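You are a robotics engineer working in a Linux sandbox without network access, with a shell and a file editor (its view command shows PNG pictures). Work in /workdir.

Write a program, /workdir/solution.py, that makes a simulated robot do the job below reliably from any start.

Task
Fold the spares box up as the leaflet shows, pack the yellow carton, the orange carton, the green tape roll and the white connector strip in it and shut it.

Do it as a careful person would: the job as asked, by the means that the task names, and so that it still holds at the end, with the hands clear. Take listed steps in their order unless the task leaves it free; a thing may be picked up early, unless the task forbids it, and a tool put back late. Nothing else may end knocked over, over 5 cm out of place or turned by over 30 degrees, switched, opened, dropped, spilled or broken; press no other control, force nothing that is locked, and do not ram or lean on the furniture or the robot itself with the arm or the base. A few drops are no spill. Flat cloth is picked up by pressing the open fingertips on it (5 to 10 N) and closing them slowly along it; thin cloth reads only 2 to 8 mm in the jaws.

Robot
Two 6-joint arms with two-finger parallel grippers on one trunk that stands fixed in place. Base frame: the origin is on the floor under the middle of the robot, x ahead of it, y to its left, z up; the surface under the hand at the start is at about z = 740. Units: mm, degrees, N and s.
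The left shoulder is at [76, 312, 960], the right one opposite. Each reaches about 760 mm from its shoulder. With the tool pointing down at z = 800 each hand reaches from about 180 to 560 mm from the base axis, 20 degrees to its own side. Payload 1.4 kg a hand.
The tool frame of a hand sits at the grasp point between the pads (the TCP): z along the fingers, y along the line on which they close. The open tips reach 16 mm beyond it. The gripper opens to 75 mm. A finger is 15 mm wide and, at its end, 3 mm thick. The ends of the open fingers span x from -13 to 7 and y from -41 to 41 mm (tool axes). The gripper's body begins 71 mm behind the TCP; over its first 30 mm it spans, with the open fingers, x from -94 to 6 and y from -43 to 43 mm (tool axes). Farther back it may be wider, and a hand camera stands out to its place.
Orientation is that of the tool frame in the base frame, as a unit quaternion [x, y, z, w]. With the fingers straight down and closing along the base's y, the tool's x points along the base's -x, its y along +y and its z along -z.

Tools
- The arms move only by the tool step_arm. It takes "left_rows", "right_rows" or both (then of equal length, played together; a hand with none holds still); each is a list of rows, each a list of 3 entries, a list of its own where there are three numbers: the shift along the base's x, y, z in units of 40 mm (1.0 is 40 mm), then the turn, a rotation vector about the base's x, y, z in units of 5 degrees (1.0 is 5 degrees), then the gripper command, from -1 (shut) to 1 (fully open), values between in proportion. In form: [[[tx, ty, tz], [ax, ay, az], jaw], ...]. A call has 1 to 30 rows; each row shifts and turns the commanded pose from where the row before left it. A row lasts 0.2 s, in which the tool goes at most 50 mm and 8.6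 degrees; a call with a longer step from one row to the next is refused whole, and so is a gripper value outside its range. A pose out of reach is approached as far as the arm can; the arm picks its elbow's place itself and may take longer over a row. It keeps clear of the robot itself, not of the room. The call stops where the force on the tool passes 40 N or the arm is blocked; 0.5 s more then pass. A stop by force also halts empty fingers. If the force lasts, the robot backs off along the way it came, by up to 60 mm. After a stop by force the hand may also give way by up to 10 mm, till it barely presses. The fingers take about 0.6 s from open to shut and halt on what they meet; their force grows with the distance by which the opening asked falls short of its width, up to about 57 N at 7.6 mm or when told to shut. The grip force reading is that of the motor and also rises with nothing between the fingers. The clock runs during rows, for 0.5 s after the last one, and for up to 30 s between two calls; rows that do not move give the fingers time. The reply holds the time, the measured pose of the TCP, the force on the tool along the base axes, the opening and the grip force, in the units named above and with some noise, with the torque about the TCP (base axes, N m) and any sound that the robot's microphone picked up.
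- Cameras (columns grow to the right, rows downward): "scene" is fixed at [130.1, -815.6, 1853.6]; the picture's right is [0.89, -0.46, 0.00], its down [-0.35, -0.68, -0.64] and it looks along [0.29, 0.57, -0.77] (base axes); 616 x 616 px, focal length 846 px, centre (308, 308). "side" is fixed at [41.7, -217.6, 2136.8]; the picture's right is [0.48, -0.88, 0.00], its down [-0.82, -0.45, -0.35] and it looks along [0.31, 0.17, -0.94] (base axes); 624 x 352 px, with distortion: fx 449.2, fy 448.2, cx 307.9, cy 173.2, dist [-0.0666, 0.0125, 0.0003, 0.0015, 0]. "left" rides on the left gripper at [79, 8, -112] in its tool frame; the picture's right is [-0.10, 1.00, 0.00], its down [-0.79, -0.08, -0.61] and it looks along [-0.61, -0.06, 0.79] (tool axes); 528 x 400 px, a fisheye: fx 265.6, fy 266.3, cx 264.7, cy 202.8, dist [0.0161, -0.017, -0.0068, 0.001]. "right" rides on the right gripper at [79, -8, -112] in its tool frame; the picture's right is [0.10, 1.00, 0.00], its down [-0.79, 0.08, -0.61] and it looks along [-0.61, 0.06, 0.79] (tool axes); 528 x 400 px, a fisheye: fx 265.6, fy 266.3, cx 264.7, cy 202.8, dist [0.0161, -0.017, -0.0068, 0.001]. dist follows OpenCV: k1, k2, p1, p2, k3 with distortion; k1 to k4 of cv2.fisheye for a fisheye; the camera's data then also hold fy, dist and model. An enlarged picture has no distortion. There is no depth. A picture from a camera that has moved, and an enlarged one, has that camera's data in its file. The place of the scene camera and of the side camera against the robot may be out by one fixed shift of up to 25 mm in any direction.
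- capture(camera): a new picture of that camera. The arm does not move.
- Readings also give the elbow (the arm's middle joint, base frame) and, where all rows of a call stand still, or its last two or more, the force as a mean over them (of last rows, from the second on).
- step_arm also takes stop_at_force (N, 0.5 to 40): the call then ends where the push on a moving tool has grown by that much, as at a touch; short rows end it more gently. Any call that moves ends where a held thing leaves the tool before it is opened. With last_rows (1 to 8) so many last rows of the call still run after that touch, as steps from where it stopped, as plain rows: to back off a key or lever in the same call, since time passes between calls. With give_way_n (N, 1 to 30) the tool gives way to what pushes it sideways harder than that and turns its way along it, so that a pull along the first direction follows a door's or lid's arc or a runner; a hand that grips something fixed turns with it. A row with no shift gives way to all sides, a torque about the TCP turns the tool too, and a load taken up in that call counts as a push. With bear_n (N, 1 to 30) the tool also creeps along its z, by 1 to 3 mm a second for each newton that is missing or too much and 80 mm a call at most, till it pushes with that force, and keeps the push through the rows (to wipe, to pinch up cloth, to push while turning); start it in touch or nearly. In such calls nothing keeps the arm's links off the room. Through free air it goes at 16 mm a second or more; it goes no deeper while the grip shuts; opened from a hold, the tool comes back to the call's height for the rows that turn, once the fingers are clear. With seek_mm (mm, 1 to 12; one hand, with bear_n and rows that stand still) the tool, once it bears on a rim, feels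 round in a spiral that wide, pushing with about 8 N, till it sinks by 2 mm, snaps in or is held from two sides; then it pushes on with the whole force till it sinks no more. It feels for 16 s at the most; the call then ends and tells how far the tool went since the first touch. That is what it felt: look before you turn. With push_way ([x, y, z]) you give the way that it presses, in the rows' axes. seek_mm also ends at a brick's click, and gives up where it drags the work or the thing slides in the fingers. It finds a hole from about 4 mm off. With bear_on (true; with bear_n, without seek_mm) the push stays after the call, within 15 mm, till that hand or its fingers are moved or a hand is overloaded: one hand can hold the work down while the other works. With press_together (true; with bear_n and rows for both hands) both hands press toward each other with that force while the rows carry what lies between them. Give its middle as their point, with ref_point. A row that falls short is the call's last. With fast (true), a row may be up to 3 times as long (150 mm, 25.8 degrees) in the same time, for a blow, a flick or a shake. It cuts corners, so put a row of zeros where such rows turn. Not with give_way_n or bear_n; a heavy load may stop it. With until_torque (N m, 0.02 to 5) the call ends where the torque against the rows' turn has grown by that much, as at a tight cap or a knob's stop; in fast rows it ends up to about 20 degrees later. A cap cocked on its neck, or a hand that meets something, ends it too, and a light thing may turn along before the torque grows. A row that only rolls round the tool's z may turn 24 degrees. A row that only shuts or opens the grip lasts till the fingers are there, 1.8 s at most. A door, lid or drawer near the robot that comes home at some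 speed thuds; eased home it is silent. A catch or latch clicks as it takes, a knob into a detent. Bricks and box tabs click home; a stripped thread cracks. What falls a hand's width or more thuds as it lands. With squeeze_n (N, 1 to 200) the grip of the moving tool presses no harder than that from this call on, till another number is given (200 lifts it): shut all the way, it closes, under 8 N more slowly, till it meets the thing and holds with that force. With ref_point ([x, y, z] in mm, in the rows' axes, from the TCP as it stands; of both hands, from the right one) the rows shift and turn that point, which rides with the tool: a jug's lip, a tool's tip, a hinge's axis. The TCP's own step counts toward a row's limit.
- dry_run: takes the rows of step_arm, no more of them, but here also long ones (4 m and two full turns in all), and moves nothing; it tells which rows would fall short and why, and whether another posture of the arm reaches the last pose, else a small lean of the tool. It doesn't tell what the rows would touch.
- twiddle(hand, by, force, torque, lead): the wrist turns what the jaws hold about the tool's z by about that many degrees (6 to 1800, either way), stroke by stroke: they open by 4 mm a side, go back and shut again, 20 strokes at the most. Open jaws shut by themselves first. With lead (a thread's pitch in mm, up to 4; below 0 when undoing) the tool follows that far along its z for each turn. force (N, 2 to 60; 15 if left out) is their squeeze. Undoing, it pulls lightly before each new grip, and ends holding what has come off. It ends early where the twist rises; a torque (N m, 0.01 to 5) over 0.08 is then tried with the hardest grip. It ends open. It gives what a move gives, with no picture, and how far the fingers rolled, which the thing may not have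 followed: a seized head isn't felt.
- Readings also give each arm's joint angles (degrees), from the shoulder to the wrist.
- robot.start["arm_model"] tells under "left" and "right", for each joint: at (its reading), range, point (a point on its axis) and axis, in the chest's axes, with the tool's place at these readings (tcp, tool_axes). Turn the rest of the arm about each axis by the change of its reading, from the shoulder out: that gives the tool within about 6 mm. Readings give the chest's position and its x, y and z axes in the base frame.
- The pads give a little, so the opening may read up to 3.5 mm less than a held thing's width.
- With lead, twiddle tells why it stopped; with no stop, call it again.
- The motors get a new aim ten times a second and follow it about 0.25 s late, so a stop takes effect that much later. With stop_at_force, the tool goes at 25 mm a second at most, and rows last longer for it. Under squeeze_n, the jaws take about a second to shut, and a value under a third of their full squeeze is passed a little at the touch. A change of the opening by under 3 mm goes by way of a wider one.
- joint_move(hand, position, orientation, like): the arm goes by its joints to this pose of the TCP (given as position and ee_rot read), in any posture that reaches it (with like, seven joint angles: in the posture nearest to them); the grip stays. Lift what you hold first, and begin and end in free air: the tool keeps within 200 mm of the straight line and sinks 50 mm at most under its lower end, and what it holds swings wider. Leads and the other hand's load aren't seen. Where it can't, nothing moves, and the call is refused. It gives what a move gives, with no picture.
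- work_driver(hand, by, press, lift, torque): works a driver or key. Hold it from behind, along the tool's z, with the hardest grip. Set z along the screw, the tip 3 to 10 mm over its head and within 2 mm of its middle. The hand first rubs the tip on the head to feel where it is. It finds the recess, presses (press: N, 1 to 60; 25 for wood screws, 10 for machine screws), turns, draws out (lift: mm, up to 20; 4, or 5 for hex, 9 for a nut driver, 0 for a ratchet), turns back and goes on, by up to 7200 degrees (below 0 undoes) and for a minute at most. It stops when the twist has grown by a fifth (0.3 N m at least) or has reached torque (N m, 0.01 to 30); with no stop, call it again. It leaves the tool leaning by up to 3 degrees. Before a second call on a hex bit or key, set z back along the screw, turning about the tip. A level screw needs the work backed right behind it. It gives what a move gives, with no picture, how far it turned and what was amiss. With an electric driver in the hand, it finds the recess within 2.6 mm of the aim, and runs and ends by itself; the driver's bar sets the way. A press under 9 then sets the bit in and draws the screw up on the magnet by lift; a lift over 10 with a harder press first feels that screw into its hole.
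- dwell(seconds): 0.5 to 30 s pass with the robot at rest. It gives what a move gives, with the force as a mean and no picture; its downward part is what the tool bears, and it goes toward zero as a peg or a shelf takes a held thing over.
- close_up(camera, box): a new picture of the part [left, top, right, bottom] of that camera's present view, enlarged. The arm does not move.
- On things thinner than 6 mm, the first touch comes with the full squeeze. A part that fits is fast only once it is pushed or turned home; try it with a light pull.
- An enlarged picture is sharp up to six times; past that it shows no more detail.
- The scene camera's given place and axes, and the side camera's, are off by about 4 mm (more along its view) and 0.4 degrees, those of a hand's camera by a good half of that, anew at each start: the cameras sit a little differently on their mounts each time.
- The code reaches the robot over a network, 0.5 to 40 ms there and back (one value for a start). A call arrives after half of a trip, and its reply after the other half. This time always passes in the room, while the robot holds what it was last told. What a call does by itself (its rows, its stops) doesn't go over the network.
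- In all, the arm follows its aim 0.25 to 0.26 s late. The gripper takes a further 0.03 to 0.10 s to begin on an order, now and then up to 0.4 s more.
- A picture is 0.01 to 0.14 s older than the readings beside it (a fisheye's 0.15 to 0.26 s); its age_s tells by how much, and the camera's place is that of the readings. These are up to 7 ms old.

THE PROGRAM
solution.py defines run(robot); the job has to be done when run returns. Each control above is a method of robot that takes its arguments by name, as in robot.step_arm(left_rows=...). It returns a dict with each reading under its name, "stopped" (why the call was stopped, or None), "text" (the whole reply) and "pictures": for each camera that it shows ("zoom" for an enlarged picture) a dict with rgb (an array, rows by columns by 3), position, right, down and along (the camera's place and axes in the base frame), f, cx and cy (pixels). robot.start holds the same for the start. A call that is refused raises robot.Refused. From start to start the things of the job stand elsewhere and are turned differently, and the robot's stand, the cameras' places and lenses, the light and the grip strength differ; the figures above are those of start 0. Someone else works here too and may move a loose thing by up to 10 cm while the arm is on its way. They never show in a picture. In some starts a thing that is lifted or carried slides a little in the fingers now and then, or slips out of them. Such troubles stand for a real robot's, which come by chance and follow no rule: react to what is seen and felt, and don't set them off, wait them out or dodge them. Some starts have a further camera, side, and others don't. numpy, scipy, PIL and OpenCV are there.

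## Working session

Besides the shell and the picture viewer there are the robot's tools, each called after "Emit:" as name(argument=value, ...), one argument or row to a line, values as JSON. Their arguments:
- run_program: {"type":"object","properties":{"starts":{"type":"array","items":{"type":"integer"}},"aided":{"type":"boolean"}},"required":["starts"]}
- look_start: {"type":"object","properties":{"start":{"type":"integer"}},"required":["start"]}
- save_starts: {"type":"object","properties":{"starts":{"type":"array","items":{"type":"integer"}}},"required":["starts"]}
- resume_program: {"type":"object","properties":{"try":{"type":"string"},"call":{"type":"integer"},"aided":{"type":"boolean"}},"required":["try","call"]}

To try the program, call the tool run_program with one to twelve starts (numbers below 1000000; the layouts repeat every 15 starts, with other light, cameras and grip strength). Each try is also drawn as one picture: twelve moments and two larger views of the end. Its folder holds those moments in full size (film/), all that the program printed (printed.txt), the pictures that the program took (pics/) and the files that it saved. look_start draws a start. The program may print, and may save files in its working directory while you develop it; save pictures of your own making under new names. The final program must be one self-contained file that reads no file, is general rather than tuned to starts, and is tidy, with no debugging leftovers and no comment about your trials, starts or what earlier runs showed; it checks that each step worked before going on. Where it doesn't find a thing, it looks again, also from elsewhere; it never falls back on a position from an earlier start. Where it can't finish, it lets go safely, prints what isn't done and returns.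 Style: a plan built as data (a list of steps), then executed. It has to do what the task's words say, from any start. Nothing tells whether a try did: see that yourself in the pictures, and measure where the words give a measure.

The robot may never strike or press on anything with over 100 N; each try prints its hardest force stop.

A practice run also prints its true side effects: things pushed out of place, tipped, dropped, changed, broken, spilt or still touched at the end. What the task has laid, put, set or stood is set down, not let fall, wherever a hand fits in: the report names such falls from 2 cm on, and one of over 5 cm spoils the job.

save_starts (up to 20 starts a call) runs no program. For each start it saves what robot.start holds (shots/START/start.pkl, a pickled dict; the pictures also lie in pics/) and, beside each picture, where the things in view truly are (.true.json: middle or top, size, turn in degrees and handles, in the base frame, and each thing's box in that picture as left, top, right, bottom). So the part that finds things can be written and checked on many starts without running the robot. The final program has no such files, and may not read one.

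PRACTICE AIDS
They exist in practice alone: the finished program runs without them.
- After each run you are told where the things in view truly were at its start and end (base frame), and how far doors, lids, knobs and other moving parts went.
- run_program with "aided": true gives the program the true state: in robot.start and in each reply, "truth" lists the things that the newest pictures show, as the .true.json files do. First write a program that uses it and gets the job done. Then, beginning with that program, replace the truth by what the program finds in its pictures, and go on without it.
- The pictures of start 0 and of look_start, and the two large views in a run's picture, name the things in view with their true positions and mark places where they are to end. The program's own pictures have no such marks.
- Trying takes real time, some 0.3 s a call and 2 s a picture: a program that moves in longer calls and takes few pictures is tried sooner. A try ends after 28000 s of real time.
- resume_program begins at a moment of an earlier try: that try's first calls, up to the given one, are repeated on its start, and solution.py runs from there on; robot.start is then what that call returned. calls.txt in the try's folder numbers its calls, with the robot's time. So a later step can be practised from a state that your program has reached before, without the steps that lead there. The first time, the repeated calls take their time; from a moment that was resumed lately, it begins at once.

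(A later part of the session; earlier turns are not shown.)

```bash
cd /workdir; ls; wc -l src/*.py dev/*.py; cat solution.py; ls runs | tail -5
```

```text
dev
pics
runs
shots
solution.py
src
start0
    74 src/10_base.py
    98 src/20_arm.py
   128 src/30_blank.py
   284 src/40_vision.py
   189 src/50_motion.py
   202 src/60_cell.py
   196 src/70_folds.py
    26 src/80_steps.py
     5 dev/build.py
    26 dev/col.py
   125 dev/ex.py
    24 dev/exp_fold.py
    35 dev/exp_p1.py
    32 dev/exp_pinch.py
    15 dev/g.py
    26 dev/id.py
    15 dev/id2.py
    35 dev/kin.py
    15 dev/kin0.py
  1197 dev/main.py
    23 dev/mock.py
   159 dev/mot.py
    17 dev/ov.py
    25 dev/rect.py
    11 dev/sheet.py
    14 dev/t.py
    26 dev/t2.py
    21 dev/top.py
    82 dev/vis.py
    10 dev/vt.py
    95 dev/wrap.py
  3230 total
import sys
sys.path.insert(0,'/workdir/dev')
from wrap import *
def run(robot):
  c=begin(robot,'060_start14',344); B=c.belief; cheat(); c.arms['left'].restart(0)
  try:
    VERB[0]=1
    raise_panel(c,'front wall',38); ckpt(c)
    VERB[0]=130
    c.perform(front_wall_ways(min(55,B.angle('front wall'))),True); print(c.clicks)
    c.inspect('right'); ckpt(c)
  finally: end()
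057_start14
058_start14
059_start14
060_start14
061_start14
```

```bash
cd /workdir; cat src/10_base.py src/20_arm.py src/30_blank.py
```

```text
"""Fold the spares box, pack the four spares in it and shut it.

Lengths are in mm, angles in degrees, forces in N, all in the robot's base frame
unless a docstring says otherwise.
"""
import contextlib
import itertools
import math
import re
from collections import namedtuple

import cv2
import numpy as np
from scipy import ndimage
from scipy.spatial.distance import cdist


class Failed(Exception):
    """A step cannot be carried out from the present state."""


# ---------------------------------------------------------------- geometry

TABLE = 740.0
UP = np.array([0.0, 0.0, 1.0])
DOWN = np.diag([-1.0, 1.0, -1.0])
RAD = math.pi / 180


def sin(angle):
    return math.sin(angle * RAD)


def cos(angle):
    return math.cos(angle * RAD)


def atan(y, x):
    return math.atan2(y, x) / RAD


def wrap(angle):
    return (angle + 180) % 360 - 180


def rx(angle):
    c, s = cos(angle), sin(angle)
    return np.array([[1, 0, 0], [0, c, -s], [0, s, c]])


def ry(angle):
    c, s = cos(angle), sin(angle)
    return np.array([[c, 0, s], [0, 1, 0], [-s, 0, c]])


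def rz(angle):
    c, s = cos(angle), sin(angle)
    return np.array([[c, -s, 0], [s, c, 0], [0, 0, 1]])


def turn(vector):
    """Rotation matrix of a rotation vector."""
    return cv2.Rodrigues(np.asarray(vector, float) * RAD)[0]


def rotvec(matrix):
    """Rotation vector of a rotation matrix."""
    return cv2.Rodrigues(matrix)[0].ravel() / RAD


def length(vector):
    return float(np.linalg.norm(vector))


# ---------------------------------------------------------------- arm model

SIDE = {'left': 1, 'right': -1}
OTHER = {'left': 'right', 'right': 'left'}
JOINT_LOW = np.array([-148.0, -88, 2, -88, 2, -118])
JOINT_HIGH = np.array([173.0, 118, 175, 88, 178, 118])
JOINT_FRICTION = np.array([0.4, 1.5, 0.95, 1.1, 1.05, 1.0])  # as lag behind the aim
JOINT_STIFFNESS = np.array([80.0, 80, 80, 10, 10, 10]) * RAD  # N m per degree
TIP = np.array([0.0, 0.0, 16.0])  # the fingertips in the tool frame
WRIST_TO_TIP = np.array([44.0, 0.0, 182.3])
UPPER_ARM, FOREARM = 264.0, 252.24
JAW_OPEN = 75.0

Chain = namedtuple('Chain', 'tip rot points axes wrist')


def forward(hand, q):
    """Fingertip pose, with a point on each joint's axis and that axis."""
    s = SIDE[hand]
    root = np.array([60.0, 300 * s, 960])
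    swing = rz(-s * q[0])
    shoulder = root + 20 * swing[:, 0]
    elbow = shoulder + swing @ ry(q[1]) @ [0, 0, UPPER_ARM]
    pitch = elbow + swing @ ry(q[1] + q[2] - 90) @ [245, 0, 60]
    wrist = swing @ ry(q[1] + q[2] + q[3] - 180)
    centre = pitch - 74 * wrist[:, 2]
    rot = wrist @ rx(s * (q[4] - 90)) @ rz(s * q[5]) @ DOWN
    points = np.array([root, shoulder, elbow, pitch, centre, centre])
    axes = np.array([-s * UP, *[swing[:, 1]] * 3, s * wrist[:, 0], -s * rot[:, 2]])
    return Chain(centre + rot @ WRIST_TO_TIP, rot, points, axes, wrist)


def inverse(hand, tip, rot):
    """Joint angles for a fingertip pose, and their least distance from any limit."""
    s = SIDE[hand]
    x, y, z = tip - rot @ WRIST_TO_TIP - (60, 300 * s, 960)
    azimuth = atan(y, x)
    m = rz(-azimuth) @ rot @ DOWN
    pitch = atan(m[0, 2], m[2, 2])
    lean = atan(-m[1, 2], math.hypot(m[1, 0], m[1, 1]))
    out = math.hypot(x, y) - 20 + 74 * sin(pitch)
    z += 74 * cos(pitch)
    bend = (out * out + z * z - UPPER_ARM ** 2 - FOREARM ** 2) / (2 * UPPER_ARM * FOREARM)
    bend = math.acos(min(1.0, max(-1.0, bend))) / RAD
    q2 = atan(out, z) - atan(FOREARM * sin(bend), UPPER_ARM + FOREARM * cos(bend))
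    q3 = bend + 13.76
    q = np.array([-s * azimuth, q2, q3, pitch - q2 - q3 + 180, 90 + s * lean,
                  s * atan(m[1, 0], m[1, 1])])
    stretch = UPPER_ARM + FOREARM - math.hypot(out, z)
    return q, min(stretch, (q - JOINT_LOW).min(), (JOINT_HIGH - q).min())


def joint_torques(chain, point, force):
    """Torque (N m) about each joint of a force that acts at a point of the hand."""
    return (np.cross(point - chain.points, force) * chain.axes).sum(1) / 1000


def _row_of_balls(start, end, radius, count):
    return [[*p, radius] for p in np.linspace(start, end, count)]


FINGER_BALLS = np.array(_row_of_balls((1, 2, -6), (1, 12, -78), 6, 5)
                        + _row_of_balls((-8, 2, -6), (-86, 12, -78), 6, 7))
HAND_BALLS = np.array(
    [[x, y, -96, 13] for x in (-82, -57, -31, -6) for y in (-31, 0, 31)]
    + _row_of_balls((-44, 0, -125), (-44, 0, -200), 31, 4)
    + _row_of_balls((0, 0, -140), (60, 0, -140), 9, 3) + [[88, 0, -139, 26]])
WRIST_BALLS = np.array([[65, 0, 0, 46], [25, 0, 50, 44], [0, 0, 74, 44]], float)


def hand_balls(tip, rot, gap):
    """Balls (x, y, z, radius) that fill the gripper and its camera."""
    finger = FINGER_BALLS + (0, gap / 2, 0, 0)
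    balls = np.vstack([finger, finger * (1, -1, 1, 1), HAND_BALLS])
    balls[:, :3] = balls[:, :3] @ rot.T + tip
    return balls


def arm_balls(hand, q, gap):
    """Balls that fill the gripper, the wrist and the forearm."""
    chain = forward(hand, q)
    wrist = WRIST_BALLS.copy()
    wrist[:, :3] = wrist[:, :3] @ chain.wrist.T + chain.points[4]
    return np.vstack([hand_balls(chain.tip, chain.rot, gap), wrist,
                      _row_of_balls(chain.points[3], chain.points[2], 40, 6)])


def clearance(first, second):
    return (cdist(first[:, :3], second[:, :3]) - first[:, 3:] - second[:, 3]).min()


def shelf_clearance(balls):
    """Distance from the shelf on which the arms stand."""
    ahead = np.maximum(balls[:, 0] - 172, 0)
    above = np.maximum(abs(balls[:, 2] - 845) - 30, 0)
    return (np.hypot(ahead, above) - balls[:, 3]).min()


# ---------------------------------------------------------------- the blank
# Box frame: the origin lies on the table under the middle of the base, u runs across the
# box, v from the front wall to the lid. A place is (x, y, direction of u).

CARD = 2.8
Panel = namedtuple('Panel', 'parent crease outward outline')


def _mirrored(outline):
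    return [(-u, v) for u, v in reversed(outline)]


def _build_panels():
    panels = {}
    for name, parent, crease, outward, half in (
            ('base', None, 0, 1, [(86.5, -81.5), (86.5, 81.5)]),
            ('front wall', 'base', -81.5, -1, [(87.2, -130), (87.2, -81.5)]),
            ('wall top', 'front wall', -130, -1, [(83.7, -137), (83.7, -130)]),
            ('inner wall', 'wall top', -137, -1,
             [(29.8, -182.3), (32.5, -185.3), (62, -185.3), (64.8, -182.3), (80.3, -182.3),
              (83.5, -137)]),
            ('back wall', 'base', 81.5, 1, [(86.5, 81.5), (86.5, 129.7)]),
            ('lid', 'back wall', 129.7, 1, [(82.7, 129.7), (82.7, 283)]),
            ('lid flap', 'lid', 283, 1, [(77, 283), (66, 322)])):
        panels[name] = Panel(parent, (0, crease), (0, outward), np.array(half + _mirrored(half)))
    for side, s in (('right ', 1), ('left ', -1)):
        for name, parent, (u, v), (du, dv), outline in (
                ('side', 'base', (86.5, 0), (1, 0),
                 [(86.5, -78.5), (134.5, -78.5), (134.5, 78.5), (86.5, 78.5)]),
                ('front ear', side + 'side', (111, -78.3), (0, -1),
                 [(89.3, -78.3), (89.3, -138), (122.3, -138), (132.2, -118.5), (132.2, -78.3)]),
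                ('back ear', side + 'side', (111, 78.3), (0, 1),
                 [(89.7, 78.3), (132.6, 78.3), (132.6, 114.5), (122.5, 133.5), (89.7, 133.5)]),
                ('lid wing', 'lid', (81.5, 215), (1, 0),
                 [(81.5, 136), (90, 138), (96.5, 142.5), (102.5, 149), (111, 161), (122, 180),
                  (122, 262), (81.5, 276)])):
            panels[side + name] = Panel(parent, (s * u, v), (s * du, dv),
                                        np.array(outline if s > 0 else _mirrored(outline)))
    return panels


def _half_planes(outline):
    """Rows (a, b, c) with a u + b v + c <= 0 inside the outline's hull."""
    hull = cv2.convexHull(outline.astype('f4'))[:, 0].astype(float)
    step = np.roll(hull, -1, 0) - hull
    normal = step[:, ::-1] * (1, -1) / np.linalg.norm(step, axis=1)[:, None]
    return np.c_[normal, -(normal * hull).sum(1)]


def _cut_edges(spacing=5):
    """Points on the cut edges: panel number, u, v and the edge's direction."""
    slot = [(29.3, -77.5), (29.3, -73), (65.5, -73), (65.5, -77.5)]
    rows = []
    for number, (name, panel) in enumerate(PANELS.items()):
        others = [p.outline.astype('f4') for p in PANELS.values() if p is not panel]
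        slots = [np.array(slot), np.array(_mirrored(slot))] if name == 'base' else []
        for outline in [panel.outline] + slots:
            for start, end in zip(outline, np.roll(outline, -1, 0)):
                way = (end - start) / length(end - start)
                count = int(length(end - start) / spacing)
                for i in range(count):
                    point = start + (end - start) * (i + 0.5) / count
                    beside = (point[0] + way[1] / 2, point[1] - way[0] / 2)
                    if all(cv2.pointPolygonTest(other, beside, False) < 0 for other in others):
                        rows.append([number, *point, *way])
    return np.array(rows)


def _hangs_on(name, ancestor):
    return name is not None and (name == ancestor or _hangs_on(PANELS[name].parent, ancestor))


PANELS = _build_panels()
NUMBER = {name: number for number, name in enumerate(PANELS)}
# The inner wall's angle is that of the two creases of the narrow wall top together.
CREASES = {name: [number - 1, number] if name == 'inner wall' else [number]
           for name, number in NUMBER.items()}
CARRIED = np.array([[_hangs_on(name, by) for by in PANELS] for name in PANELS])
BOUNDS = [_half_planes(panel.outline) for panel in PANELS.values()]
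RIMS = [np.linspace(panel.outline, np.roll(panel.outline, -1, 0), 6, axis=1).reshape(-1, 2)
        for panel in PANELS.values()]
EDGES = _cut_edges()
EDGE_PANEL = EDGES[:, 0].astype(int)


def crease_axis(panel):
    return np.array([panel.outward[1], -panel.outward[0], 0.0])


def panel_frames(place, angles, lift=(0, 0, 0)):
    """For each panel the rotation and shift that take its flat (u, v, 0) into the room."""
    rots = [turn([lift[1], lift[2], 0]) @ rz(place[2])]
    shifts = [np.array([place[0], place[1], TABLE + CARD / 2 + lift[0]])]
    for panel, angle in list(zip(PANELS.values(), angles))[1:]:
        rot, shift = rots[NUMBER[panel.parent]], shifts[NUMBER[panel.parent]]
        fold = turn(crease_axis(panel) * angle)
        crease = np.array([*panel.crease, 0.0])
        rots.append(rot @ fold)
        shifts.append(shift + rot @ (crease - fold @ crease))
    return np.array(rots), np.array(shifts)


def cast_rays(frames, eye, points, owner):
    """For each point whether another panel hides it, and whether one lies behind it."""
    hidden = np.zeros(len(points), bool)
    backed = np.zeros(len(points), bool)
    for number, (rot, shift, bounds) in enumerate(zip(*frames, BOUNDS)):
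        start, rays = (eye - shift) @ rot, (points - eye) @ rot
        part = -start[2] / (rays[:, 2] + 1e-9)
        hits = start[:2] + rays[:, :2] * part[:, None]
        met = ((hits @ bounds[:, :2].T + bounds[:, 2]).max(1) < 1) & (owner != number)
        hidden |= met & (part > 0) & (part < 0.995)
        backed |= met & (part >= 0.995)
    return hidden, backed



def panel_clearance(frames, balls):
    """Least distance of the balls from each panel."""
    local = np.einsum('pbi,pij->pbj', balls[:, :3] - frames[1][:, None], frames[0])
    beside = np.array([(points[:, :2] @ bounds[:, :2].T + bounds[:, 2]).max(1)
                       for points, bounds in zip(local, BOUNDS)])
    return (np.hypot(np.maximum(beside, 0), local[:, :, 2]) - balls[:, 3]).min(1) - CARD / 2


def rim_points(frames):
    return [rim @ rot[:, :2].T + shift for rim, rot, shift in zip(RIMS, *frames)]
```

```bash
cd /workdir; cat src/40_vision.py src/50_motion.py
```

```text
# ---------------------------------------------------------------- pictures

class View:
    """A hand camera's picture with the colour maps that the fits work on."""

    def __init__(self, picture, hand, motors, way):
        self.hand, self.motors, self.way = hand, motors.copy(), way.copy()
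        self.focal = np.array([picture['f'], picture['fy']])
        self.centre = np.array([picture['cx'], picture['cy']])
        self.lens = np.array([*picture['dist'][::-1], 1.0])
        chain = forward(hand, motors)
        axes = np.array([picture['right'], picture['down'], picture['along']], float).T
        self.mount = chain.rot.T @ axes, chain.rot.T @ (picture['position'] - chain.tip)
        self.rot, self.eye = axes, np.array(picture['position'], float)

        rgb = picture['rgb'].astype('f4')
        red, green, blue = cv2.split(cv2.GaussianBlur(rgb, (0, 0), 0.7) + 2)
        self.light = green
        self.warm, self.blue = np.log(red / green), np.log(blue / green)
        self.card = (abs(self.warm - 0.23) < 0.14) & (abs(self.blue + 0.38) < 0.19)
        self.mat = (abs(self.warm + 0.2) < 0.13) & (abs(self.blue + 0.2) < 0.13)
        self.brown = 2.5 * red - 1.5 * green
        grey = (abs(self.warm - 0.02) < 0.09) & (self.blue > -0.16) | (green < 14)
        grey = cv2.morphologyEx(grey.astype('u1'), cv2.MORPH_OPEN, np.ones((7, 7), 'u1'))
        self.clear = (cv2.dilate(grey, np.ones((9, 9), 'u1')) == 0).astype('f4')

    def project(self, points):
        x, y, z = np.moveaxis((points - self.eye) @ self.rot, -1, 0)
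        across = np.hypot(x, y) + 1e-9
        angle = np.minimum(np.arctan2(across, z), 1.5)
        scale = angle * np.polyval(self.lens, angle * angle) / across
        return np.stack([x * scale, y * scale], -1) * self.focal + self.centre

    @staticmethod
    def sample(image, pixels):
        pixels = pixels.astype('f4')
        return cv2.remap(image.astype('f4', copy=False), pixels, None, cv2.INTER_LINEAR)

    def edge_strength(self, pixels, normals, reach):
        """How much each half-pixel step along each normal looks like the end of a card face."""
        steps = np.arange(-reach - 3, reach + 3.1, 0.5)
        line = pixels[:, None] + normals[:, None] * steps[:, None]
        brown, card, clear = (self.sample(m, line) for m in (self.brown, self.card, self.clear))
        drop = (brown[:, 4:-8] - brown[:, 8:-4]) / (abs(brown[:, 1:-11]) + 25)
        return np.maximum(drop, 0) * card[:, 1:-11] * (clear[:, 12:] > 0.99)


Outline = namedtuple('Outline', 'panel points pixels normals')


class Belief:
    """Kalman estimate of the blank's place and folds and of the errors of both arms."""

    PLACE, LIFT, ANGLES = slice(0, 3), slice(3, 6), slice(6, 6 + len(PANELS))
    # Rows: joint zero, passing joint error, joint play, sag per N m, camera mount.
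    ARM_MEAN = [[0] * 6, [0] * 6, [0.17, 0.12, 0.03, 0.5, 0.45, 0.95],
                [0, 0, 0, 0.9, 0.2, 0.1], [0, 0, 1, 0, 0, 0]]
    ARM_SPREAD = [[0.8, 1.5, 1.5, 2, 2, 2.5], [0.1, 0.15, 0.15, 0.35, 0.35, 0.4],
                  [0.06, 0.06, 0.04, 0.2, 0.15, 0.25], [0.01, 0.08, 0.12, 0.4, 0.3, 0.2],
                  [1.5, 1.5, 2.5, 0.3, 0.3, 0.3]]
    FIRST = {'left': ANGLES.stop, 'right': ANGLES.stop + 30}

    def __init__(self):
        mean, spread = np.ravel(self.ARM_MEAN), np.ravel(self.ARM_SPREAD)
        self.x = np.r_[np.zeros(self.ANGLES.stop), mean, mean]
        self.cov = np.diag(np.r_[15, 15, 4, 0.2, 0.1, 0.1, [0.3] * len(PANELS), spread, spread] ** 2)
        self.seen_at = {hand: np.zeros(6) for hand in SIDE}
        self.heeded = np.ones(len(PANELS), bool)

    @property
    def place(self):
        return self.x[self.PLACE].copy()

    @property
    def angles(self):
        return self.x[self.ANGLES].copy()

    def angle(self, name):
        return self.x[self.ANGLES][CREASES[name]].sum()

    def doubt(self, name):
        return math.sqrt(np.diag(self.cov)[self.ANGLES][NUMBER[name]])

    def frames(self):
        return panel_frames(self.place, self.angles, self.x[self.LIFT])

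    def _reset(self, index, value, spread):
        self.x[index] = value
        self.cov[index, :] = self.cov[:, index] = 0
        self.cov[index, index] = spread ** 2

    def expect_place(self, place, spread):
        for index, scale in enumerate((1, 1, 0.35)):
            self._reset(index, place[index], spread * scale)
        for index, small in zip(range(3, 6), (0.3, 0.2, 0.2)):
            self._reset(index, 0, small)

    def expect_angle(self, name, angle, spread):
        for number in CREASES[name]:
            self._reset(self.ANGLES.start + number, angle / len(CREASES[name]), spread)

    def _arm(self, hand):
        return self.x[self.FIRST[hand]:][:30].reshape(5, 6)

    @staticmethod
    def _weight(chain):
        return joint_torques(chain, chain.tip + chain.rot @ (-35, 0, -146), -10 * UP)

    def joint_error(self, hand, chain, way):
        """True joint angles less the motors' readings."""
        zero, passing, play, sag, _ = self._arm(hand)
        return zero + passing - play * way + sag * self._weight(chain)

    def aim(self, view):
        """Give the view its true camera pose."""
        error = self.joint_error(view.hand, forward(view.hand, view.motors), view.way)
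        chain = forward(view.hand, view.motors + error)
        mount = self._arm(view.hand)[4]
        view.rot = chain.rot @ turn(mount[3:]) @ view.mount[0]
        view.eye = chain.tip + chain.rot @ (view.mount[1] + mount[:3])
        return chain

    def forget_posture(self, view):
        """The passing joint errors fade as the arm moves on."""
        keep = math.exp(-abs(view.motors - self.seen_at[view.hand]).max() / 25 - 0.05)
        self.seen_at[view.hand] = view.motors
        index = self.FIRST[view.hand] + np.arange(6, 12)
        self.x[index] *= keep
        self.cov[index, :] *= keep
        self.cov[:, index] *= keep
        self.cov[index, index] += (1 - keep ** 2) * np.square(self.ARM_SPREAD[1])

    def outline(self, view):
        """The edge points that should show as the end of a bright card face."""
        rots, shifts = frames = self.frames()
        rot = rots[EDGE_PANEL]
        points = np.einsum('nij,nj->ni', rot[:, :, :2], EDGES[:, 1:3]) + shifts[EDGE_PANEL]
        along = np.einsum('nij,nj->ni', rot[:, :, :2], EDGES[:, 3:5])
        outward = np.cross(along, rot[:, :, 2])
        face = rot[:, :, 2] * np.sign(((view.eye - points) * rot[:, :, 2]).sum(1))[:, None]
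        points = points + face * CARD / 2
        pixels, ahead, beyond, behind = view.project(
            np.array([points, points + along, points + outward, points - face * CARD]))
        normals = (ahead - pixels)[:, ::-1] * (1, -1)
        normals /= np.linalg.norm(normals, axis=1)[:, None] + 1e-9
        breadth = ((beyond - pixels) * normals).sum(1)
        normals *= np.sign(breadth)[:, None]
        cut = ((behind - pixels) * normals).sum(1)
        hidden, backed = cast_rays(frames, view.eye, points - outward, EDGE_PANEL)
        shown = (~hidden & (~backed | (cut > 0.8)) & (abs(breadth) > 0.12) & self.heeded[EDGE_PANEL]
                 & (view.sample(view.clear, pixels[None])[0] > 0.5))
        return Outline(EDGE_PANEL[shown], points[shown], pixels[shown], normals[shown])

    def _slopes(self, view, chain, outline):
        """How far each outline point moves along its normal for a unit of each unknown."""
        moved = view.project(outline.points + 0.1 * np.eye(3)[:, None])
        pull = ((moved - outline.pixels) * outline.normals).sum(2).T / 0.1

        def about(axes, points):
            axes = np.asarray(axes) * RAD
            return np.cross(outline.points, pull) @ axes.T + pull @ np.cross(points, axes).T

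        rots, shifts = self.frames()
        slopes = np.zeros((len(pull), len(self.x)))
        slopes[:, [0, 1, 3]] = pull
        slopes[:, [4, 5, 2]] = about(np.eye(3), shifts[0])
        axes = [rot @ crease_axis(panel) for rot, panel in zip(rots, PANELS.values())]
        creases = shifts + [rot[:, :2] @ panel.crease for rot, panel in zip(rots, PANELS.values())]
        slopes[:, self.ANGLES] = about(axes, creases) * CARRIED[outline.panel]
        slopes[:, self.ANGLES.start] = 0
        joints = about(chain.axes, chain.points)
        first = self.FIRST[view.hand]
        slopes[:, first:first + 30] = -np.hstack(
            [joints, joints, -joints * view.way, joints * self._weight(chain),
             pull @ chain.rot, about(chain.rot.T, view.eye)])
        return slopes

    def _search(self, view, prior, reach=45):
        """Move to the best of many random guesses, so that the fit starts near the truth."""
        chain, outline = self.aim(view), self.outline(view)
        if len(outline.panel) < 20:
            return
        root = np.linalg.cholesky(self.cov)
        left, size, right = np.linalg.svd(self._slopes(view, chain, outline) @ root, False)
        modes = max(1, int((size > 0.8 * math.sqrt(len(left))).sum()))
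        shapes, right = (left * size)[:, :modes], right[:modes]
        start = right @ np.linalg.solve(root, self.x - prior)
        strength = np.minimum(view.edge_strength(outline.pixels, outline.normals, reach) / 0.2, 1)
        random, rows = np.random.default_rng(0), np.arange(len(left))
        best = np.zeros((1, modes))
        for scatter, blur in ((1.3, 13), (0.6, 9), (0.3, 7), (0.15, 5), (0.07, 3)):
            near = ndimage.uniform_filter1d(ndimage.maximum_filter1d(strength ** 2, blur), blur)
            guesses = best[random.integers(len(best), size=1200)]
            guesses = np.vstack([best, guesses + scatter * random.normal(size=guesses.shape)])
            columns = np.clip(np.rint(2 * (guesses @ shapes.T + reach)), 0, 4 * reach).astype(int)
            score = near[rows, columns].sum(1) - 0.7 * ((guesses + start) ** 2).sum(1)
            best = guesses[np.argsort(-score)[:25]]
        self.x = self.x + root @ right.T @ best[0]

    def _refine(self, view, prior):
        """Fit to the nearest edges; gives the information matrix after the picture."""
        known = total = np.linalg.inv(self.cov)
        for reach in (8, 5, 3, 2):
            chain, outline = self.aim(view), self.outline(view)
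            if len(outline.panel) < 20:
                break
            strength = view.edge_strength(outline.pixels, outline.normals, reach)
            steps, rows = np.arange(-reach, reach + 0.1, 0.5), np.arange(len(strength))
            peak = (strength * np.exp(-0.5 * (steps / reach) ** 2))[:, 1:-1].argmax(1) + 1
            before, top, after = (strength[rows, peak + k] for k in (-1, 0, 1))
            offset = steps[peak] + np.clip((after - before) / (2 * top - before - after + 1e-6), -1, 1) / 4
            slopes, offset = self._slopes(view, chain, outline)[top > 0.08], offset[top > 0.08]
            change = np.zeros(len(self.x))
            for scale in np.geomspace(reach, max(0.8, reach / 4), 5):
                weight = (1 + ((offset - slopes @ change) / scale) ** 2) ** -2 / (2 * max(scale, 1)) ** 2
                total = known + slopes.T * weight @ slopes
                change = np.linalg.solve(total, slopes.T * weight @ offset - known @ (self.x - prior))
            self.x = self.x + change
        return total

    def support(self, view):
        """For each panel, how many of its edge points are found, and how many should be."""
        self.aim(view)
        outline = self.outline(view)
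        if not len(outline.panel):
            return np.zeros((2, len(PANELS)))
        found = view.edge_strength(outline.pixels, outline.normals, 1).max(1) > 0.09
        return np.array([np.bincount(outline.panel, w, len(PANELS)) for w in (found, None)])

    def _misfit(self, view):
        """How many pixels show the mat where card should be, or card where none should be."""
        drawn = np.zeros(view.card.shape, 'u1')
        for rim in rim_points(self.frames()):
            cv2.fillPoly(drawn, [np.rint(view.project(rim)).astype('i4')], 1)
        return np.count_nonzero(np.where(drawn, view.mat, view.card))

    def _score(self, view):
        found, due = self.support(view).sum(1)
        return found - 0.35 * due

    def _fit(self, view, prior):
        """The better of two searches, each refined."""
        fits = []
        for _ in range(2):
            self._search(view, prior)
            information = self._refine(view, prior)
            fits.append((self._score(view), self.x.copy(), information))
            _, best, information = max(fits, key=lambda fit: fit[0])
            self.x = best.copy()
        return information

    def _scan(self, view, name, expected):
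        """Try a fold at all the angles that it can have."""
        scores = {}
        for angle in np.arange(-6, 200 if name == 'inner wall' else 136, 2.0):
            self.expect_angle(name, angle, 4)
            scores[angle] = (self._score(view) - 0.004 * self._misfit(view)
                             - 0.05 * abs(angle - expected))
        self.expect_angle(name, max(scores, key=scores.get), 4)

    def update(self, view, loose=()):
        """Take a picture in, with the loose folds at any angle. False if it doesn't match."""
        self.forget_posture(view)
        before, cov = self.x.copy(), self.cov.copy()
        prior = before.copy()
        if loose:
            expected = {name: self.angle(name) for name in loose}
            self.heeded = ~CARRIED[:, [CREASES[name][0] for name in loose]].any(1)
            self._fit(view, prior)
            self.heeded[:] = True
            for name in list(loose) * min(2, len(loose)):
                self._scan(view, name, expected[name])
                prior[self.ANGLES][CREASES[name]] = self.angles[CREASES[name]]
        information = self._fit(view, prior)
        found, due = self.support(view).sum(1)
        matched = found >= 30 and found >= 0.5 * due
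        if matched:
            cov = np.linalg.inv(information)
            self.cov = (cov + cov.T) / 2
        else:
            self.x, self.cov = before, cov
        self.aim(view)
        return matched

# ---------------------------------------------------------------- moving the arms

# A true fingertip pose with the jaws' gap, the force to press with, and where along the
# closing line that force acts.
Pose = namedtuple('Pose', 'tip rot gap force lever', defaults=(np.zeros(3), 0.0))
AIM_LOW, AIM_HIGH = JOINT_LOW + (0.5, 0.5, 16, 0.5, 0.5, 0.5), JOINT_HIGH - 0.5
LEAST_JAW_STEP = 3.05


def between(first, second, part):
    rot = turn(rotvec(second.rot @ first.rot.T) * part) @ first.rot
    return Pose(*(a + (b - a) * part for a, b in zip(first, second)))._replace(rot=rot)


def placed(pose, place):
    """A pose of the box frame in the base frame."""
    rot = rz(place[2])
    return Pose(rot @ pose.tip + (place[0], place[1], TABLE), rot @ pose.rot, pose.gap,
                rot @ pose.force, pose.lever)


def bearing(hand, point):
    """Direction in which a point lies from the arm's first joint."""
    return atan(point[1] - 300 * SIDE[hand], point[0] - 60)


def raised(hand, pose, height):
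    """The pose at least so high over the table, leaning out as far as the arm needs."""
    tip = np.array([*pose.tip[:2], max(pose.tip[2], TABLE + height)])
    axis = rz(bearing(hand, tip))[:, 1]
    for lean in sorted(range(-60, 41, 4), key=abs):
        rot = turn(axis * lean) @ pose.rot
        q, margin = inverse(hand, tip, rot)
        if margin > 5 and shelf_clearance(arm_balls(hand, q, pose.gap)) > 8:
            return Pose(tip, rot, pose.gap)
    raise Failed(f'the {hand} hand cannot rise over {tip.round()}')


class Arm:
    """Drives one soft arm along true poses, making up for its errors and its friction."""

    def __init__(self, cell, hand, reply):
        self.cell, self.hand = cell, hand
        self.way = np.zeros(6)
        self.read(reply)
        self.restart(self.gap)

    def read(self, reply):
        rounded = np.delete(reply[f'{self.hand}_joint angles'], 2)
        rot = forward(self.hand, rounded).rot
        self.motors = inverse(self.hand, reply[f'{self.hand}_position'] + rot @ TIP, rot)[0]
        self.gap = reply[f'{self.hand}_finger_gap']

    def restart(self, gap):
        """After a stop the robot aims at the pose that it has got to."""
        self.aim, self.last_turn = self.motors.copy(), self.motors.copy()
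        self.trim, self.asked_gap = np.zeros(6), gap
        self.goal = self.pose()._replace(gap=gap)

    def joints(self):
        chain = forward(self.hand, self.motors)
        return self.motors + self.cell.belief.joint_error(self.hand, chain, self.way)

    def pose(self):
        return Pose(*forward(self.hand, self.joints())[:2], self.gap)

    def balls(self):
        return arm_balls(self.hand, self.joints(), self.gap)

    def _aim_for(self, pose):
        """Motor aim that brings the hand to the pose, coming from the pose before."""
        q, margin = inverse(self.hand, pose.tip, pose.rot)
        if margin < -1:
            raise Failed(f'{pose.tip.round()} is out of the {self.hand} hand\'s reach')
        chain, error = forward(self.hand, q), self.cell.belief.joint_error
        step = q - error(self.hand, chain, 0) - self.last_turn
        step[abs(step) < 0.12] = 0
        self.trim *= np.exp(-abs(step) / 3) * (step * self.way >= 0)
        self.way = np.where(step != 0, np.sign(step), self.way)
        self.last_turn += step
        load = joint_torques(chain, pose.tip + pose.rot[:, 1] * pose.lever, pose.force)
        return (q - error(self.hand, chain, self.way) + self.way * JOINT_FRICTION + self.trim
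                + load / JOINT_STIFFNESS)

    def _play(self, aims, options):
        """Send (motor aim, gap) pairs as rows. Gives how many were done before any stop."""
        rows, reached, before = [], [], self.aim
        for number, (aim, gap) in enumerate(aims + aims[-1:]):
            aim = np.clip(aim, AIM_LOW, AIM_HIGH)
            if abs(gap - self.asked_gap) > LEAST_JAW_STEP or gap in (0, JAW_OPEN):
                self.asked_gap = gap
            start, end = forward(self.hand, before), forward(self.hand, aim)
            count = 1 + int(max(length(end.tip - start.tip) / 44,
                                length(rotvec(end.rot @ start.rot.T)) / 8))
            for q in np.linspace(before, aim, count + 1)[1:]:
                end = forward(self.hand, q)
                shift = end.tip - start.tip - (end.rot - start.rot) @ TIP
                rows.append([(shift / 40).tolist(), (rotvec(end.rot @ start.rot.T) / 5).tolist(),
                             float(np.clip(2 * self.asked_gap / JAW_OPEN - 1, -1, 1))])
                reached.append((q, self.asked_gap, min(number, len(aims) - 1)))
                start = end
            before = aim
        for first in range(0, len(rows), 30):
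            self.aim = reached[first:first + 30][-1][0]
            reply = self.cell.call('step_arm', **{f'{self.hand}_rows': rows[first:first + 30]},
                                   **options)
            if reply['stopped']:
                row = re.search(r'row (\d+)', reply['stopped'])
                _, gap, done = reached[first:first + (int(row[1]) if row else 30)][-1]
                self.restart(gap)
                return done
        return len(aims)

    def _steps(self, poses, speed, spin):
        """The way from the present goal through the poses, one pose for each row."""
        steps = []
        for start, pose in zip((self.goal, *poses), poses):
            seconds = max(length(pose.tip - start.tip) / speed,
                          length(rotvec(pose.rot @ start.rot.T)) / spin,
                          length(pose.force - start.force) / 25)
            count = max(1, math.ceil(seconds / 0.2 - 1e-6))
            steps += [between(start, pose, i / count) for i in range(1, count)] + [pose]
        return steps

    def move(self, *poses, speed=120, spin=30, jolts=0, **options):
        """Go through the poses on straight lines, going on after so many stops at most.

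        The robot takes a wrist that bends far within one call for a blocked arm, so the load
        is raised over several calls. Gives False if the robot stopped short of the last pose.
        """
        while poses and jolts >= 0:
            poses = self._steps(poses, speed, spin)
            bends = [np.cross(pose.force, pose.rot[:, 2]) for pose in (self.goal, *poses)]
            count = next((i for i in range(1, len(poses)) if length(bends[i + 1] - bends[0]) > 5),
                         len(poses))
            aims = [(self._aim_for(pose), pose.gap) for pose in poses[:count]]
            self.goal = poses[count - 1]
            done = self._play(aims, options)
            jolts -= done < count
            poses = poses[done:]
        return not poses

    def work(self, *poses, **options):
        """Move in touch with something, where a short jolt may stop the robot."""
        if not self.move(*poses, jolts=3, **options):
            raise Failed(f'the {self.hand} hand met too much force')

    def settle(self, tolerance=1.2):
        """Creep onto the goal in free air."""
        for _ in range(3):
            if length(self.pose().tip - self.goal.tip) < tolerance:
                return
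            miss = inverse(self.hand, self.goal.tip, self.goal.rot)[0] - self.joints()
            miss[abs(miss) < (0.08, 0.08, 0.1, 0.15, 0.2, 0.5)] = 0
            aim, way = self.aim, self.way
            self._aim_for(self.goal)
            self.way = np.where(miss != 0, np.sign(miss), way)
            self.trim = np.zeros(6)
            plain = self._aim_for(self.goal)
            self.trim = np.where(self.way == way, aim + miss - plain, -0.15 * self.way * JOINT_FRICTION)
            self._play([(plain + self.trim, self.goal.gap)] * 2, {})

    def route(self, pose, height):
        """Poses that lead over everything on the table to the given one."""
        start, end = raised(self.hand, self.goal, height), raised(self.hand, pose, height)
        for stops in ([start, end], [start, self.rest_pose(), end]):
            path, clear = [start], True
            for first, second in zip(stops, stops[1:]):
                q0, q1 = (inverse(self.hand, p.tip, p.rot)[0] for p in (first, second))
                for q in np.linspace(q0, q1, 2 + int(abs(q1 - q0).max() / 6))[1:]:
                    path.append(raised(self.hand, Pose(*forward(self.hand, q)[:2], pose.gap), height))
                    clear = clear and self.cell.room_for(self.hand, path[-1])
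            if clear:
                return path + [pose]
        raise Failed(f'no clear way for the {self.hand} hand')

    def travel(self, pose, height=0):
        path = self.route(pose, max(height, self.cell.safe_height()))
        if not self.move(*path, speed=200, spin=38):
            raise Failed(f'the {self.hand} hand was stopped on its way')

    def rest_pose(self):
        return Pose(np.array([300.0, 340 * SIDE[self.hand], 950]), DOWN, self.goal.gap)

    def park(self):
        if length(self.goal.tip - self.rest_pose().tip) > 5:
            self.travel(self.rest_pose())
```

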